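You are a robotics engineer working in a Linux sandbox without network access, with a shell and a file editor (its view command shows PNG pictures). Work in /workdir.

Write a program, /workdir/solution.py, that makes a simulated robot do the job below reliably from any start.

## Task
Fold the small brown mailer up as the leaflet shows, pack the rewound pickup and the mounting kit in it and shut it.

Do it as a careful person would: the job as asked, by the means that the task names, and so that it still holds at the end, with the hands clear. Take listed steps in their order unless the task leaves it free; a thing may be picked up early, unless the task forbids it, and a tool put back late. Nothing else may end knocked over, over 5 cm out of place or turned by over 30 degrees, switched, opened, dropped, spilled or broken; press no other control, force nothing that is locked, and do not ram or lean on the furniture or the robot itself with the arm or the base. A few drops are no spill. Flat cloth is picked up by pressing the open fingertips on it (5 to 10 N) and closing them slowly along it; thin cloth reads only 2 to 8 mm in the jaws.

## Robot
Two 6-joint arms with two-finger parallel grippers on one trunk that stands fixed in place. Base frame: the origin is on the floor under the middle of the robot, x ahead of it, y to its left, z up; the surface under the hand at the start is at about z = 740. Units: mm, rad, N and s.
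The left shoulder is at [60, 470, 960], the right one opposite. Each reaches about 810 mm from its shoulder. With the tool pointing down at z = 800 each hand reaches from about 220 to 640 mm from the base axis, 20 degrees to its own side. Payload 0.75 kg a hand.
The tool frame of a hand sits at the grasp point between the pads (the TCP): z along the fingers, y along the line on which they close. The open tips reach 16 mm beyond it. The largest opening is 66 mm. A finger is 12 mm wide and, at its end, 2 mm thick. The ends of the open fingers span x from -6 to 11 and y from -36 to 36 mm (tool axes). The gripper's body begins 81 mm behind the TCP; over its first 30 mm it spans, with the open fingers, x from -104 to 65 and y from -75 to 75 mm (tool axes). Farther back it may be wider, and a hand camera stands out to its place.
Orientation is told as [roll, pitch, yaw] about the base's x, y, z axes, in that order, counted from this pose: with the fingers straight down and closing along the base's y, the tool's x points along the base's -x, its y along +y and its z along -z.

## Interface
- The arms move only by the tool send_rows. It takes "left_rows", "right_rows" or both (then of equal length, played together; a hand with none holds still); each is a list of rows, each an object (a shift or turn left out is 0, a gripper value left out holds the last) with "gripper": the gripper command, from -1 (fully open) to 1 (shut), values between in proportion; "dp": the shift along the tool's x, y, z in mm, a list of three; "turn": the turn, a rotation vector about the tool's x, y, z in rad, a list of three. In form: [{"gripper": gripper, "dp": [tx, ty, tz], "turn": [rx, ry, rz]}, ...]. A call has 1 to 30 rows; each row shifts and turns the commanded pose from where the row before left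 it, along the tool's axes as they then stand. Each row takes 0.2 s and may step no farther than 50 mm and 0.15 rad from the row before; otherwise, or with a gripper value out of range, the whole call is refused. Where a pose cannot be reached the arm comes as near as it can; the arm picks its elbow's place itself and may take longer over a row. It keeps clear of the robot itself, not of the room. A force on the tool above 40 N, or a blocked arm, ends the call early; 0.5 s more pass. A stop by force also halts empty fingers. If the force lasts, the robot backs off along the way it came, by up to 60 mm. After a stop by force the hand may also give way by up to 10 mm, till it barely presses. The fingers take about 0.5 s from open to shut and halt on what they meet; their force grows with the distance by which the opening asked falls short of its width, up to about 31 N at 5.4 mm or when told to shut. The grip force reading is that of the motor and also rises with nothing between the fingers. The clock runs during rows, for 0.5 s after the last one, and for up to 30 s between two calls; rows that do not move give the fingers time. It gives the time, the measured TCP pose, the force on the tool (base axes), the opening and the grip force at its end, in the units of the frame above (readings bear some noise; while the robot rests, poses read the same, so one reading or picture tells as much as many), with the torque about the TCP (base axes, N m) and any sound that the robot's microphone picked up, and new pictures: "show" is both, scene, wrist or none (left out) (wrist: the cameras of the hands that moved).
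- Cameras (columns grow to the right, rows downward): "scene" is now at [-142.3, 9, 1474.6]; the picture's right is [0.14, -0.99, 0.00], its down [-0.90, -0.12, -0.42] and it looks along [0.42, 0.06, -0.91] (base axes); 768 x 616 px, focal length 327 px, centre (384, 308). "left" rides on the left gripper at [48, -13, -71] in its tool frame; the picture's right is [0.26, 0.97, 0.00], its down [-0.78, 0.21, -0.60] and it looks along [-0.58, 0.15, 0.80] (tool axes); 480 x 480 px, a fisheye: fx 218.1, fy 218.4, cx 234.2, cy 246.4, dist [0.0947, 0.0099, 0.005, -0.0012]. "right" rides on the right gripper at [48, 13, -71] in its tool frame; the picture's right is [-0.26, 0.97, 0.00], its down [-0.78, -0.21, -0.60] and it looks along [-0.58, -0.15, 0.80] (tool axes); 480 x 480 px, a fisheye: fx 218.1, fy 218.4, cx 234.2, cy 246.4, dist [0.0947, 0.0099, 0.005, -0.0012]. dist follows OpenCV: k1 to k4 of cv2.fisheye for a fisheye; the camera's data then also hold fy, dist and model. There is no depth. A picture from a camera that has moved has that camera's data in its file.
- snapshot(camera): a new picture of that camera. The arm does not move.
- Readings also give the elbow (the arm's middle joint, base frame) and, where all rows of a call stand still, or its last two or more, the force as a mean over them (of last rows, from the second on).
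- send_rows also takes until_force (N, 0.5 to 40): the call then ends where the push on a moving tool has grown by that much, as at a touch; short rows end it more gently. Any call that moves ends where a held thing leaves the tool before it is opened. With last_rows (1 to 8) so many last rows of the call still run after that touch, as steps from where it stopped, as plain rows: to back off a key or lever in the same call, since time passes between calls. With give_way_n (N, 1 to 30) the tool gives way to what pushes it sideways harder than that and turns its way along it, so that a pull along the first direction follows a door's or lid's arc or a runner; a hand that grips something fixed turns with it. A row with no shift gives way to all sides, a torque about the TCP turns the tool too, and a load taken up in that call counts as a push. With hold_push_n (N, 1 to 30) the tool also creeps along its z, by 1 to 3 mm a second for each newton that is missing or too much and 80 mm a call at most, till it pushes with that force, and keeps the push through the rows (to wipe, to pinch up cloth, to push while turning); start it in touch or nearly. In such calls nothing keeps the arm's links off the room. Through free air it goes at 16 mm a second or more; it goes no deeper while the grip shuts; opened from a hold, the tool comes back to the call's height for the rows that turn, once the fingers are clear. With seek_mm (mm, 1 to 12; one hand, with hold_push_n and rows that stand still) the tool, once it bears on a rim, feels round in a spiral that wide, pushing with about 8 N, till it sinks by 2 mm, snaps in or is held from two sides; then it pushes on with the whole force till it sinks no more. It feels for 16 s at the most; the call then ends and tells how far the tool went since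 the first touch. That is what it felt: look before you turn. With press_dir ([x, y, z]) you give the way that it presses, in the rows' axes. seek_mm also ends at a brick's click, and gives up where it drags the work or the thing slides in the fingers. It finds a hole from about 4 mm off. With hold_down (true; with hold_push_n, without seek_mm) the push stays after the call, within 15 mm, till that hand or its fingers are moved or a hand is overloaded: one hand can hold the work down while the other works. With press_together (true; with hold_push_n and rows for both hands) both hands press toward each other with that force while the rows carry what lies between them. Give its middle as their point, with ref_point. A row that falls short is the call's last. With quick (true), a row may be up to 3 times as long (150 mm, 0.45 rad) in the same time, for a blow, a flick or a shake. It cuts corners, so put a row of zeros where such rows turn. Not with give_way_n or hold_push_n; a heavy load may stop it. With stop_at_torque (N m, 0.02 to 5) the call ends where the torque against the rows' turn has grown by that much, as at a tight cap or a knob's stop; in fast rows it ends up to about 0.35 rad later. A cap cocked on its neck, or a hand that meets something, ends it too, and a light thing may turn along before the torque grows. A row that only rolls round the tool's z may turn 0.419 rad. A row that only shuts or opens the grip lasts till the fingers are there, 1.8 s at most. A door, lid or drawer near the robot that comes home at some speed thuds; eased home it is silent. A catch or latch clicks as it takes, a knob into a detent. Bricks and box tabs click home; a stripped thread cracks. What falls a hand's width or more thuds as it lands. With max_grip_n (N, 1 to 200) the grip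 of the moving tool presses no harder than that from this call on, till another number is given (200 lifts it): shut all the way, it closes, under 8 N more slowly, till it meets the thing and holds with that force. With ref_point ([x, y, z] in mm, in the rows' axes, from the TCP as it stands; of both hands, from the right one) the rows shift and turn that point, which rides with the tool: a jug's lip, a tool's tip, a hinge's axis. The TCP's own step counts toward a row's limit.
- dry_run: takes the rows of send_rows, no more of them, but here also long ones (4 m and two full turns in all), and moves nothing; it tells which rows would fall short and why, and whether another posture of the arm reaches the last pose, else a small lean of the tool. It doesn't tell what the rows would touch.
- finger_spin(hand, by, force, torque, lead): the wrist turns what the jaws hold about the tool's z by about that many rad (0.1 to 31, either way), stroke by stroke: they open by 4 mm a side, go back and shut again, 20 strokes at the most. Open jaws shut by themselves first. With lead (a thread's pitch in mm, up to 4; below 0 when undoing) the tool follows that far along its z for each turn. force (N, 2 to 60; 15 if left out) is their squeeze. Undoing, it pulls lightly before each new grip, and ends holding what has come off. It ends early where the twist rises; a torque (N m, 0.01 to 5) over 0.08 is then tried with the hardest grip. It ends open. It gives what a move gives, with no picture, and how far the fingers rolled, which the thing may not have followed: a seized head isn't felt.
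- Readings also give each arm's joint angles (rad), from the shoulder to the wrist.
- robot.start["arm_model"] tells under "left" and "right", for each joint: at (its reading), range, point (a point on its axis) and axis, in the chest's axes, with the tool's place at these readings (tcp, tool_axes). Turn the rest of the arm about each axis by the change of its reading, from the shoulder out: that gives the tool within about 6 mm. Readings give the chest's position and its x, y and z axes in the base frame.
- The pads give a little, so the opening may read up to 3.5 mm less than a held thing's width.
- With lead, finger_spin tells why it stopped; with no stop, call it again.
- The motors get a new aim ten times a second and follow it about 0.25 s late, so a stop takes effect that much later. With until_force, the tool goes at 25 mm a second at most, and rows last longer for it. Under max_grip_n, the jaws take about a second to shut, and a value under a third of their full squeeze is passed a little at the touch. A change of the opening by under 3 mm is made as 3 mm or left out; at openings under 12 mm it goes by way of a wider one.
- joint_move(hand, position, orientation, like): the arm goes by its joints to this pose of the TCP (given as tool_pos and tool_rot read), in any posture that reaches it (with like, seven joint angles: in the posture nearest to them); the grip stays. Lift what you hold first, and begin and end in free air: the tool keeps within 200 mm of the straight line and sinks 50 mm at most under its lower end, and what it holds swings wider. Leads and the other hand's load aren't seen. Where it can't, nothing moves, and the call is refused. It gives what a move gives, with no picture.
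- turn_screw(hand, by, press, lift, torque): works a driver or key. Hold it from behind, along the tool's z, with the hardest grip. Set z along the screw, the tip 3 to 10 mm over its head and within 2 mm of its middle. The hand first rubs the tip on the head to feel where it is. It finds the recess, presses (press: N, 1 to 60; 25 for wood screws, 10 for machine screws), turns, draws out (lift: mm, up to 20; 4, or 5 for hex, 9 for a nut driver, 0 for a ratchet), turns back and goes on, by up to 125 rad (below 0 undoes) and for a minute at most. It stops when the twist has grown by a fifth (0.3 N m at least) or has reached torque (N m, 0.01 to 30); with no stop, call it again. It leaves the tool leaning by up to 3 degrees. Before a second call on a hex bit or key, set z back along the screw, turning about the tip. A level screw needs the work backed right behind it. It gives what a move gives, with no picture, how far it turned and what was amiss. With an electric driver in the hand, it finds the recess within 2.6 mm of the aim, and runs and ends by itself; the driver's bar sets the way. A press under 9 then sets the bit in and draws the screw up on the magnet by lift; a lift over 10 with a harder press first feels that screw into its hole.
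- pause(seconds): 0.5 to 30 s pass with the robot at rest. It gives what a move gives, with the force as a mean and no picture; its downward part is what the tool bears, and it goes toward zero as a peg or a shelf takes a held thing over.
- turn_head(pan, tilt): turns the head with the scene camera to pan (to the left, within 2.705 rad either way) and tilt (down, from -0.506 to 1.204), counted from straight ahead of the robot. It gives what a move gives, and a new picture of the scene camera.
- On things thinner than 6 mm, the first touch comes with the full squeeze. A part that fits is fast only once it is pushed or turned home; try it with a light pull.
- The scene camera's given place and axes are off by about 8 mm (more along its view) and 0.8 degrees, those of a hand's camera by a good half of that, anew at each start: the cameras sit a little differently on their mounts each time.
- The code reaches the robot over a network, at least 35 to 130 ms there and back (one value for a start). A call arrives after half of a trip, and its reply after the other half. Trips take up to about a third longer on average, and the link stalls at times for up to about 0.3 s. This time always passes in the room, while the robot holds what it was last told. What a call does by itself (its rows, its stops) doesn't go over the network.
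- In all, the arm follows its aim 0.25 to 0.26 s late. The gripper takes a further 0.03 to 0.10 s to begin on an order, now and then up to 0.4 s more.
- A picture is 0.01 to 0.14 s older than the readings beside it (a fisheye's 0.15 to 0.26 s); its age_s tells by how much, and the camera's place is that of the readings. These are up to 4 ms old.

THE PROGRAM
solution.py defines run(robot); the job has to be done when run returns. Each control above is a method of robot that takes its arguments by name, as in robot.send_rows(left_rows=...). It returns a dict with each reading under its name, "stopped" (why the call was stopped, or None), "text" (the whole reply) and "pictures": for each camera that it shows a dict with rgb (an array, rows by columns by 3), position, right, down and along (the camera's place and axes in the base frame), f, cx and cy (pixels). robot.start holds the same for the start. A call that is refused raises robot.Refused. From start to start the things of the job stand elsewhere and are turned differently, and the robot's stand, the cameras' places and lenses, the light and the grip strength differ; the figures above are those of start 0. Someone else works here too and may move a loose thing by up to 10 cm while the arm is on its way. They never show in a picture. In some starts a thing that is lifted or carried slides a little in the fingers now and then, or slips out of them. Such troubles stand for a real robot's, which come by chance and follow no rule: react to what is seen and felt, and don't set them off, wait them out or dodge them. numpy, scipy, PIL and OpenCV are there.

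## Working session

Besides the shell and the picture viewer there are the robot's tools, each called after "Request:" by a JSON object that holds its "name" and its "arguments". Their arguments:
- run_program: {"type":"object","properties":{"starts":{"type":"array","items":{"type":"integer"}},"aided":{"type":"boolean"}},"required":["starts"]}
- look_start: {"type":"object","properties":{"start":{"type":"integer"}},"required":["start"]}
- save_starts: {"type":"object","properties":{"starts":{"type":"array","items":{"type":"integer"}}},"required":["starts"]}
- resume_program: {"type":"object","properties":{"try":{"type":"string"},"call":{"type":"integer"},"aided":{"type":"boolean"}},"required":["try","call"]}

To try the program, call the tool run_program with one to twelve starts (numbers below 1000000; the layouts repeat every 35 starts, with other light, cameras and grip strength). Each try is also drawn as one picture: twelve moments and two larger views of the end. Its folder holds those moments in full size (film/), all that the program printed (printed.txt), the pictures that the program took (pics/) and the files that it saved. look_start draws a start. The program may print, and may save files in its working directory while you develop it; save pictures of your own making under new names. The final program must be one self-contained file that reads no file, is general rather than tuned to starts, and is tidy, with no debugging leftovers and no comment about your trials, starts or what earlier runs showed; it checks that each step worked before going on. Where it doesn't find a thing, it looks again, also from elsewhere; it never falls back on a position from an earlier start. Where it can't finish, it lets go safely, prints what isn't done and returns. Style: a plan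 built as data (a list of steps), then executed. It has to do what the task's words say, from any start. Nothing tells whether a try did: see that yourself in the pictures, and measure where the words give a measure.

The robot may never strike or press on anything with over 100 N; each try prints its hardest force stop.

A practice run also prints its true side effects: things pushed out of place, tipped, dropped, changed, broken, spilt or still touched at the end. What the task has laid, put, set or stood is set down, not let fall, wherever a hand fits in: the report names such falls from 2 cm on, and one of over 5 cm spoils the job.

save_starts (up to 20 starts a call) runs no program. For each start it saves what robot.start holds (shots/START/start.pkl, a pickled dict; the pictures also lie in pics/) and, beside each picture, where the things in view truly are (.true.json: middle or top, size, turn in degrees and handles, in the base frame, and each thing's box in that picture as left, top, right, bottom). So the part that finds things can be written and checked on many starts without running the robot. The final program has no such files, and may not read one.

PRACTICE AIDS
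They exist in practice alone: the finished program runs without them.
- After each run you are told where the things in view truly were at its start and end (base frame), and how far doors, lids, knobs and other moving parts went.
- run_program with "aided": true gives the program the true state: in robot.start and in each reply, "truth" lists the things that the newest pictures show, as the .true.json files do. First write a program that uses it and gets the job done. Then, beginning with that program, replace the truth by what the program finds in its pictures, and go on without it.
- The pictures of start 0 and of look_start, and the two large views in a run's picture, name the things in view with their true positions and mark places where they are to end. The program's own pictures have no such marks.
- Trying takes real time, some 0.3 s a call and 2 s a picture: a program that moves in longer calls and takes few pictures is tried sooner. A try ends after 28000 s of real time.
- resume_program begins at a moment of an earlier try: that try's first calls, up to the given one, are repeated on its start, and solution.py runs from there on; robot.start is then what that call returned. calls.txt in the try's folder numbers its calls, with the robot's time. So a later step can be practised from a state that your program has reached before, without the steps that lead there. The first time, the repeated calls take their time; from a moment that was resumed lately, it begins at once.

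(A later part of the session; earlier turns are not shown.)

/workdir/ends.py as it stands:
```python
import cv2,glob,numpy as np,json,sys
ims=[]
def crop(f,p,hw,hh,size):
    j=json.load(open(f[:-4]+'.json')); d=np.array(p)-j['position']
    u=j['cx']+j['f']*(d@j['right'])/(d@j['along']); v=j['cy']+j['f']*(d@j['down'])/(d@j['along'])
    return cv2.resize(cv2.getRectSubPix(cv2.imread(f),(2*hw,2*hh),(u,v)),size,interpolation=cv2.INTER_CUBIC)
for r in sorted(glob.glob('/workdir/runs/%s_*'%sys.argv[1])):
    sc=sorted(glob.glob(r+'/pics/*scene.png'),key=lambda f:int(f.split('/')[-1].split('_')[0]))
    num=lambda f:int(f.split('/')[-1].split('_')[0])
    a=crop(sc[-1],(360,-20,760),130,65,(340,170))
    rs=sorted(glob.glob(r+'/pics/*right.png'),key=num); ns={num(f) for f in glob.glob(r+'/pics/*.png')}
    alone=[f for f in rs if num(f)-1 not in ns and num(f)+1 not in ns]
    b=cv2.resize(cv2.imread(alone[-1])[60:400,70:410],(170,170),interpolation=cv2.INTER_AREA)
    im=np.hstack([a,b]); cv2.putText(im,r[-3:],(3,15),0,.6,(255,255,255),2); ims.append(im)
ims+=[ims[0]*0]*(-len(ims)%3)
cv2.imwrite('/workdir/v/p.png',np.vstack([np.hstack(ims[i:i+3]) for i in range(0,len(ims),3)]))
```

```bash
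cd /workdir && cmp solution.py final081.py && cmp solution.py runs/081_start158/solution.py && echo same && python3 ends.py 081; for r in runs/081_*; do echo -n "${r: -3}: "; grep joint $r/calls.txt | awk '{printf "%s(%d) ",$1,$2}'; echo; done; grep -n "class Tracker" -A150 solution.py | sed -n 1,175p
```

```text
same
158: 1(1) 2(3) 
159: 1(1) 2(3) 47(87) 
160: 1(1) 2(3) 119(197) 
161: 1(1) 2(3) 
162: 1(1) 2(3) 
163: 1(1) 2(3) 418(731) 
164: 1(1) 2(3) 132(250) 
165: 1(1) 2(3) 
166: 1(1) 2(3) 
167: 1(1) 2(3) 
168: 1(1) 2(3) 
169: 1(1) 2(3) 132(220) 
647:class Tracker:
648-    """One estimate of the mailer's place and folds and of the cameras' and arms' errors, kept up from edges."""
649-
650-    def __init__(self, arms):
651-        self.arms = arms
652-        self.x, spread = np.zeros(74), np.ones(74)
653-        for name in MOUNT:
654-            spread[MOUNT[name]] = [8, 8, 12, .012, .012, .012] if name == "scene" else [3, 3, 6, .008, .008, .008]
655-        for hand in JOINTS:
656-            spread[JOINTS[hand]] = [.01, .008, .008, .04, .04, .04, 6, 5, 3]
657-        self.P = np.diag(spread ** 2)
658-        self.support = np.zeros((2, len(NAMES)))
659-
660-    @property
661-    def box(self):
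662-        return on_table(*self.x[PLACE])
663-
664-    def fold(self, name):
665-        return self.x[FOLDS][NAMES.index(name)]
666-
667-    def frames(self, x):
668-        return frames(on_table(*x[PLACE]), x[FOLDS])
669-
670-    def camera(self, shot, x=None):
671-        x = self.x if x is None else x
672-        C, error = shot.T, x[MOUNT[shot.name]] + x[SHAKE[shot.name]]
673-        if shot.name in JOINTS:
674-            offset, shift = np.split(x[JOINTS[shot.name]], [6])
675-            C = moved(fk(shot.name, shot.q + offset), shift) @ self.arms[shot.name].mount
676-        return C @ pose(rot(error[3:]), error[:3])
677-
678-    def state(self):
679-        return self.x.copy(), self.P.copy()
680-
681-    def restore(self, state):
682-        self.x, self.P = state[0].copy(), state[1].copy()
683-        for hand, arm in self.arms.items():
684-            arm.correct(*np.split(state[0][JOINTS[hand]].copy(), [6]))
685-
686-    def reset(self, part, value, spread):
687-        self.x[part] = value
688-        self.P[part] = self.P[:, part] = 0
689-        self.P[part, part] = np.diag(np.square(spread))
690-
691-    def expect(self, name, angle, spread):
692-        k = FOLDS.start + NAMES.index(name)
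693-        self.reset(slice(k, k + 1), angle, [spread])
694-
695-    def loosen(self, shift):
696-        self.P[PLACE, PLACE] += np.diag([shift, shift, shift / 200]) ** 2
697-        self.P[FOLDS, FOLDS] += np.diag(np.where(np.abs(self.x[FOLDS]) > 6, 2.0, 0.3) ** 2)
698-
699-    def merit(self, shots, x, reach=2.5):
700-        F = self.frames(x)
701-        return sum(Rim(s, self.camera(s, x), F, reach * (1 if s.name == "scene" else 2)).merit() for s in shots)
702-
703-    def slopes(self, shot, rim, x):
704-        """How many pixels outward each edge point moves for each unknown."""
705-        F, C = self.frames(x), self.camera(shot, x)
706-        wrench = np.c_[rim.slope, np.cross(rim.point, rim.slope)]
707-        J = np.zeros((len(wrench), len(x)))
708-        J[:, PLACE] = wrench @ np.array([[*EX, 0, 0, 0], [*EY, 0, 0, 0], [x[1], -x[0], 0, *EZ]]).T
709-        for k, (_, point, axis, _) in enumerate(PANELS.values()):
710-            w = F[k, :3, :3] @ np.radians([*axis, 0])
711-            twist = np.r_[np.cross(apply(F[k], (*point, CARD / 2)), w), w]
712-            J[:, FOLDS.start + k] = wrench @ twist * CARRIES[RIM_PANEL[rim.index], k] * (k > 0)
713-        for j in np.r_[MOUNT[shot.name], SHAKE[shot.name], JOINTS.get(shot.name, slice(0, 0))]:
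714-            D = self.camera(shot, x + 1e-5 * (np.arange(len(x)) == j)) @ inv(C)
715-            J[:, j] = wrench @ np.r_[D[:3, 3], rotvec(D[:3, :3])] / -1e-5
716-        return J
717-
718-    def refine(self, shots, x):
719-        """Draws the model onto the edges from the guess x; gives the state, its covariance and its merit."""
720-        prior, doubt = np.linalg.inv(self.P), np.sqrt(np.diag(self.P))
721-        doubt[FOLDS] = np.minimum(doubt[FOLDS], 4) / doubt[FOLDS]
722-        doubt[:FOLDS.start] = doubt[FOLDS.stop:] = 1
723-        P = self.P * np.outer(doubt, doubt)
724-        for share in (1, .6, .35, .2, .1, 0, 0):
725-            rows = []
726-            for shot in shots:
727-                rim = Rim(shot, self.camera(shot, x), self.frames(x), 4 + share * (6 if shot.name == "scene" else 30))
728-                J, scale = self.slopes(shot, rim, x), np.linalg.norm(rim.slope, axis=1)
729-                fine = 0.5 + 0.6 * scale
730-                spread = fine * 1.5 + share * np.sqrt(np.sum(J @ P * J, axis=1))
731-                offset, strength = rim.nearest_edges(spread)
732-                rows.append((J, offset, rim.weight * (strength > 1) / (1 + (2 * scale) ** 2), spread, fine))
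733-            J, offset, weight, spread, fine = (np.concatenate(column) for column in zip(*rows))
734-            step = np.zeros(len(x))
735-            for k in range(1, 6):
736-                trust = weight / (1 + ((offset - J @ step) / np.maximum(1.5 * spread / k, 1.5 * fine)) ** 2) ** 2
737-                H = prior + J.T @ (J * trust[:, None])
738-                step = np.linalg.solve(H, J.T @ (trust * offset) + prior @ (self.x - x))
739-            x = x + step
740-        return x, np.linalg.inv(H), self.merit(shots, x, 1.5) - (x - self.x) @ prior @ (x - self.x) / 2
741-
742-    def scan(self, shots, x):
743-        """Tries each doubtful crease over its whole range."""
744-        x, spread = x.copy(), np.sqrt(np.diag(self.P))
745-        for k in np.flatnonzero(spread[FOLDS] > 5) + FOLDS.start:
746-            merits = {}
747-            for d in np.arange(-2.2 * spread[k], 2.2 * spread[k], 3.0):
748-                x[k] = max(self.x[k] + d, -2)
749-                merits[x[k]] = self.merit(shots, x) - (d / spread[k]) ** 2 / 2
750-            x[k] = max(merits, key=merits.get)
751-        return x
752-
753-    def update(self, shots, tries=1, guesses=({},)):
754-        """Takes in new shots; gives the share of the expected edges that were found."""
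755-        for name, part in SHAKE.items():
756-            self.reset(part, 0, [.4] * 3 + [.0004] * 3 if name == "scene" else [1.0] * 3 + [.004] * 3)
757-        starts = [self.x.copy() for _ in guesses]
758-        for x, guess in zip(starts, guesses):
759-            x[FOLDS] = [guess.get(name, self.fold(name)) for name in NAMES]
760-        first = max((self.refine(shots, self.scan(shots, x)) for x in starts), key=lambda fit: fit[2])
761-        others = np.random.default_rng(0).multivariate_normal(self.x, self.P, tries - 1)
762-        others[:, FOLDS] = first[0][FOLDS]
763-        again = [self.scan(shots, first[0])] if np.diag(self.P)[FOLDS].max() > 25 else []
764-        self.restore(max([first] + [self.refine(shots, x) for x in [*again, *others]], key=lambda fit: fit[2]))
765-        self.support[:] = 0
766-        for shot in shots:
767-            rim = Rim(shot, self.camera(shot), self.frames(self.x), 1.5 if shot.name == "scene" else 3)
768-            for row, counts in enumerate((rim.strength.max(1, initial=0) > 1.2, 1)):
769-                self.support[row] += np.bincount(RIM_PANEL[rim.index], rim.weight * counts, len(NAMES))
770-        return self.support[0].sum() / (self.support[1].sum() + 10)
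771-
772-    def hunt(self, shot, centre, reach, turn):
773-        """Looks for the mailer, folded as last seen, far and wide in a scene shot."""
774-        F, C = frames(np.eye(4), self.x[FOLDS]), self.camera(shot)
775-        R = F[RIM_PANEL, :3, :3]
776-        points = np.einsum("nij,nj->ni", R, RIM_POINT) + F[RIM_PANEL, :3, 3]
777-        normals, eye = np.einsum("nij,nj->ni", R, RIM_NORMAL), apply(inv(on_table(*centre)), C[:3, 3])
778-        outline = np.flatnonzero(np.isinf(panel_depths(F, eye, points + normals * 5).min(0)))
779-        outline = outline[::len(outline) // 70 + 1]
780-        place, _ = search(shot, C, points[outline], normals[outline], card_cue, centre, reach, turn, 10.0)
781-        self.reset(PLACE, place, [15, 15, .05])
782-
783-
784-def rounded(length, width, height, radius):
785-    """Points around the top of a block with rounded corners, and their outward normals."""
786-    turn = np.linspace(0, 2 * math.pi, 64, endpoint=False) + 0.05
787-    half = vec(length, width) / 2
788-    ray = np.c_[np.cos(turn), np.sin(turn)]
789-    ray *= half / np.abs(ray).max(1, keepdims=True)
790-    core = np.clip(ray, radius - half, half - radius)
791-    normal = (ray - core) / np.linalg.norm(ray - core, axis=1, keepdims=True)
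792-    return np.c_[core + normal * radius, np.full(64, height)], np.c_[normal, np.zeros(64)]
793-
794-
795-def blue_cue(inside, outside):
796-    return np.tanh((outside[..., 1] - inside[..., 1]) / 0.5) * (inside[..., 2] < 0.25) * (outside[..., 2] > 0.3)
797-
```

View /workdir/v/p.png

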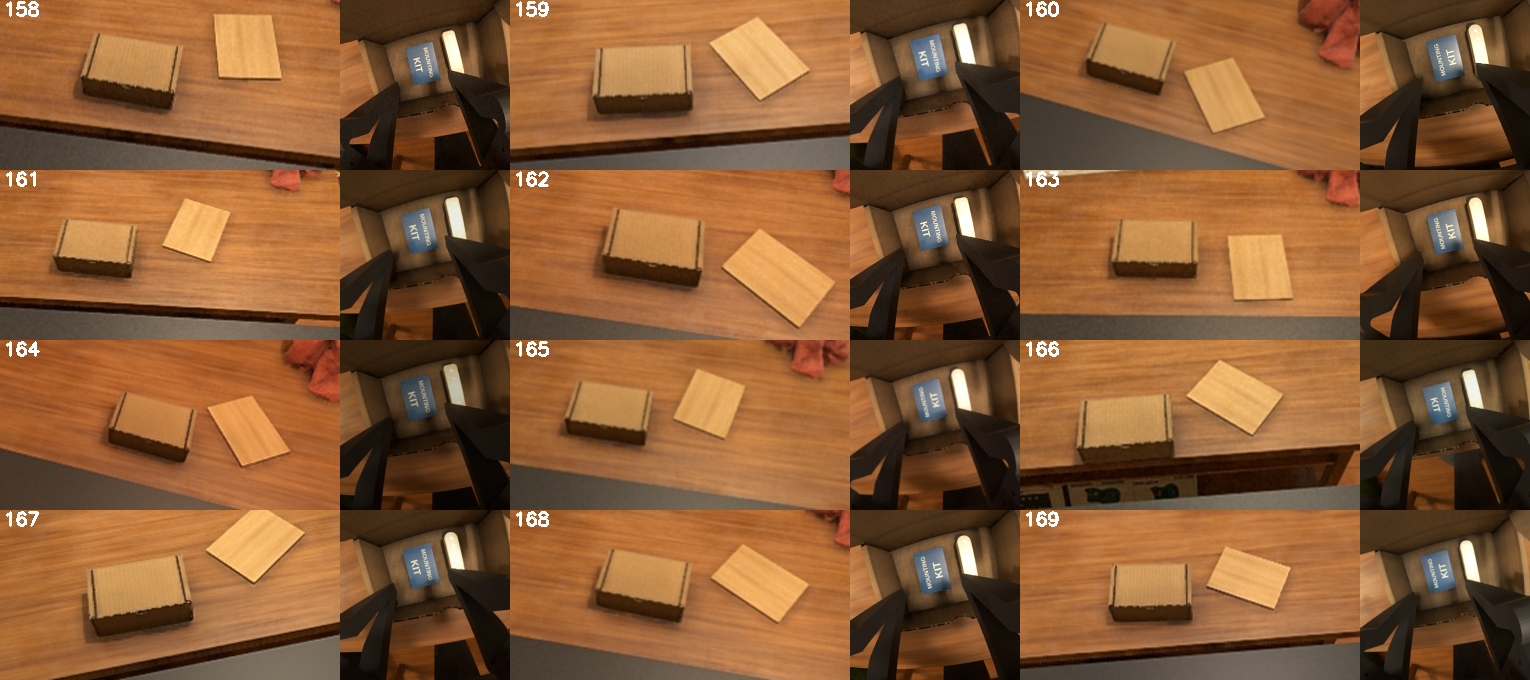

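```bash
cd /workdir && cmp solution.py final081.py && echo identical && python3 -m py_compile solution.py && echo compiles && wc -l solution.py && grep -nE "open\(|pickle|truth|imwrite|imread|np\.load|np\.save" solution.py; ls -d */081* 2>/dev/null | head -20
```

```text
identical
compiles
1880 solution.py
runs/081_start158
runs/081_start159
runs/081_start160
runs/081_start161
runs/081_start162
runs/081_start163
runs/081_start164
runs/081_start165
runs/081_start166
runs/081_start167
runs/081_start168
runs/081_start169
```

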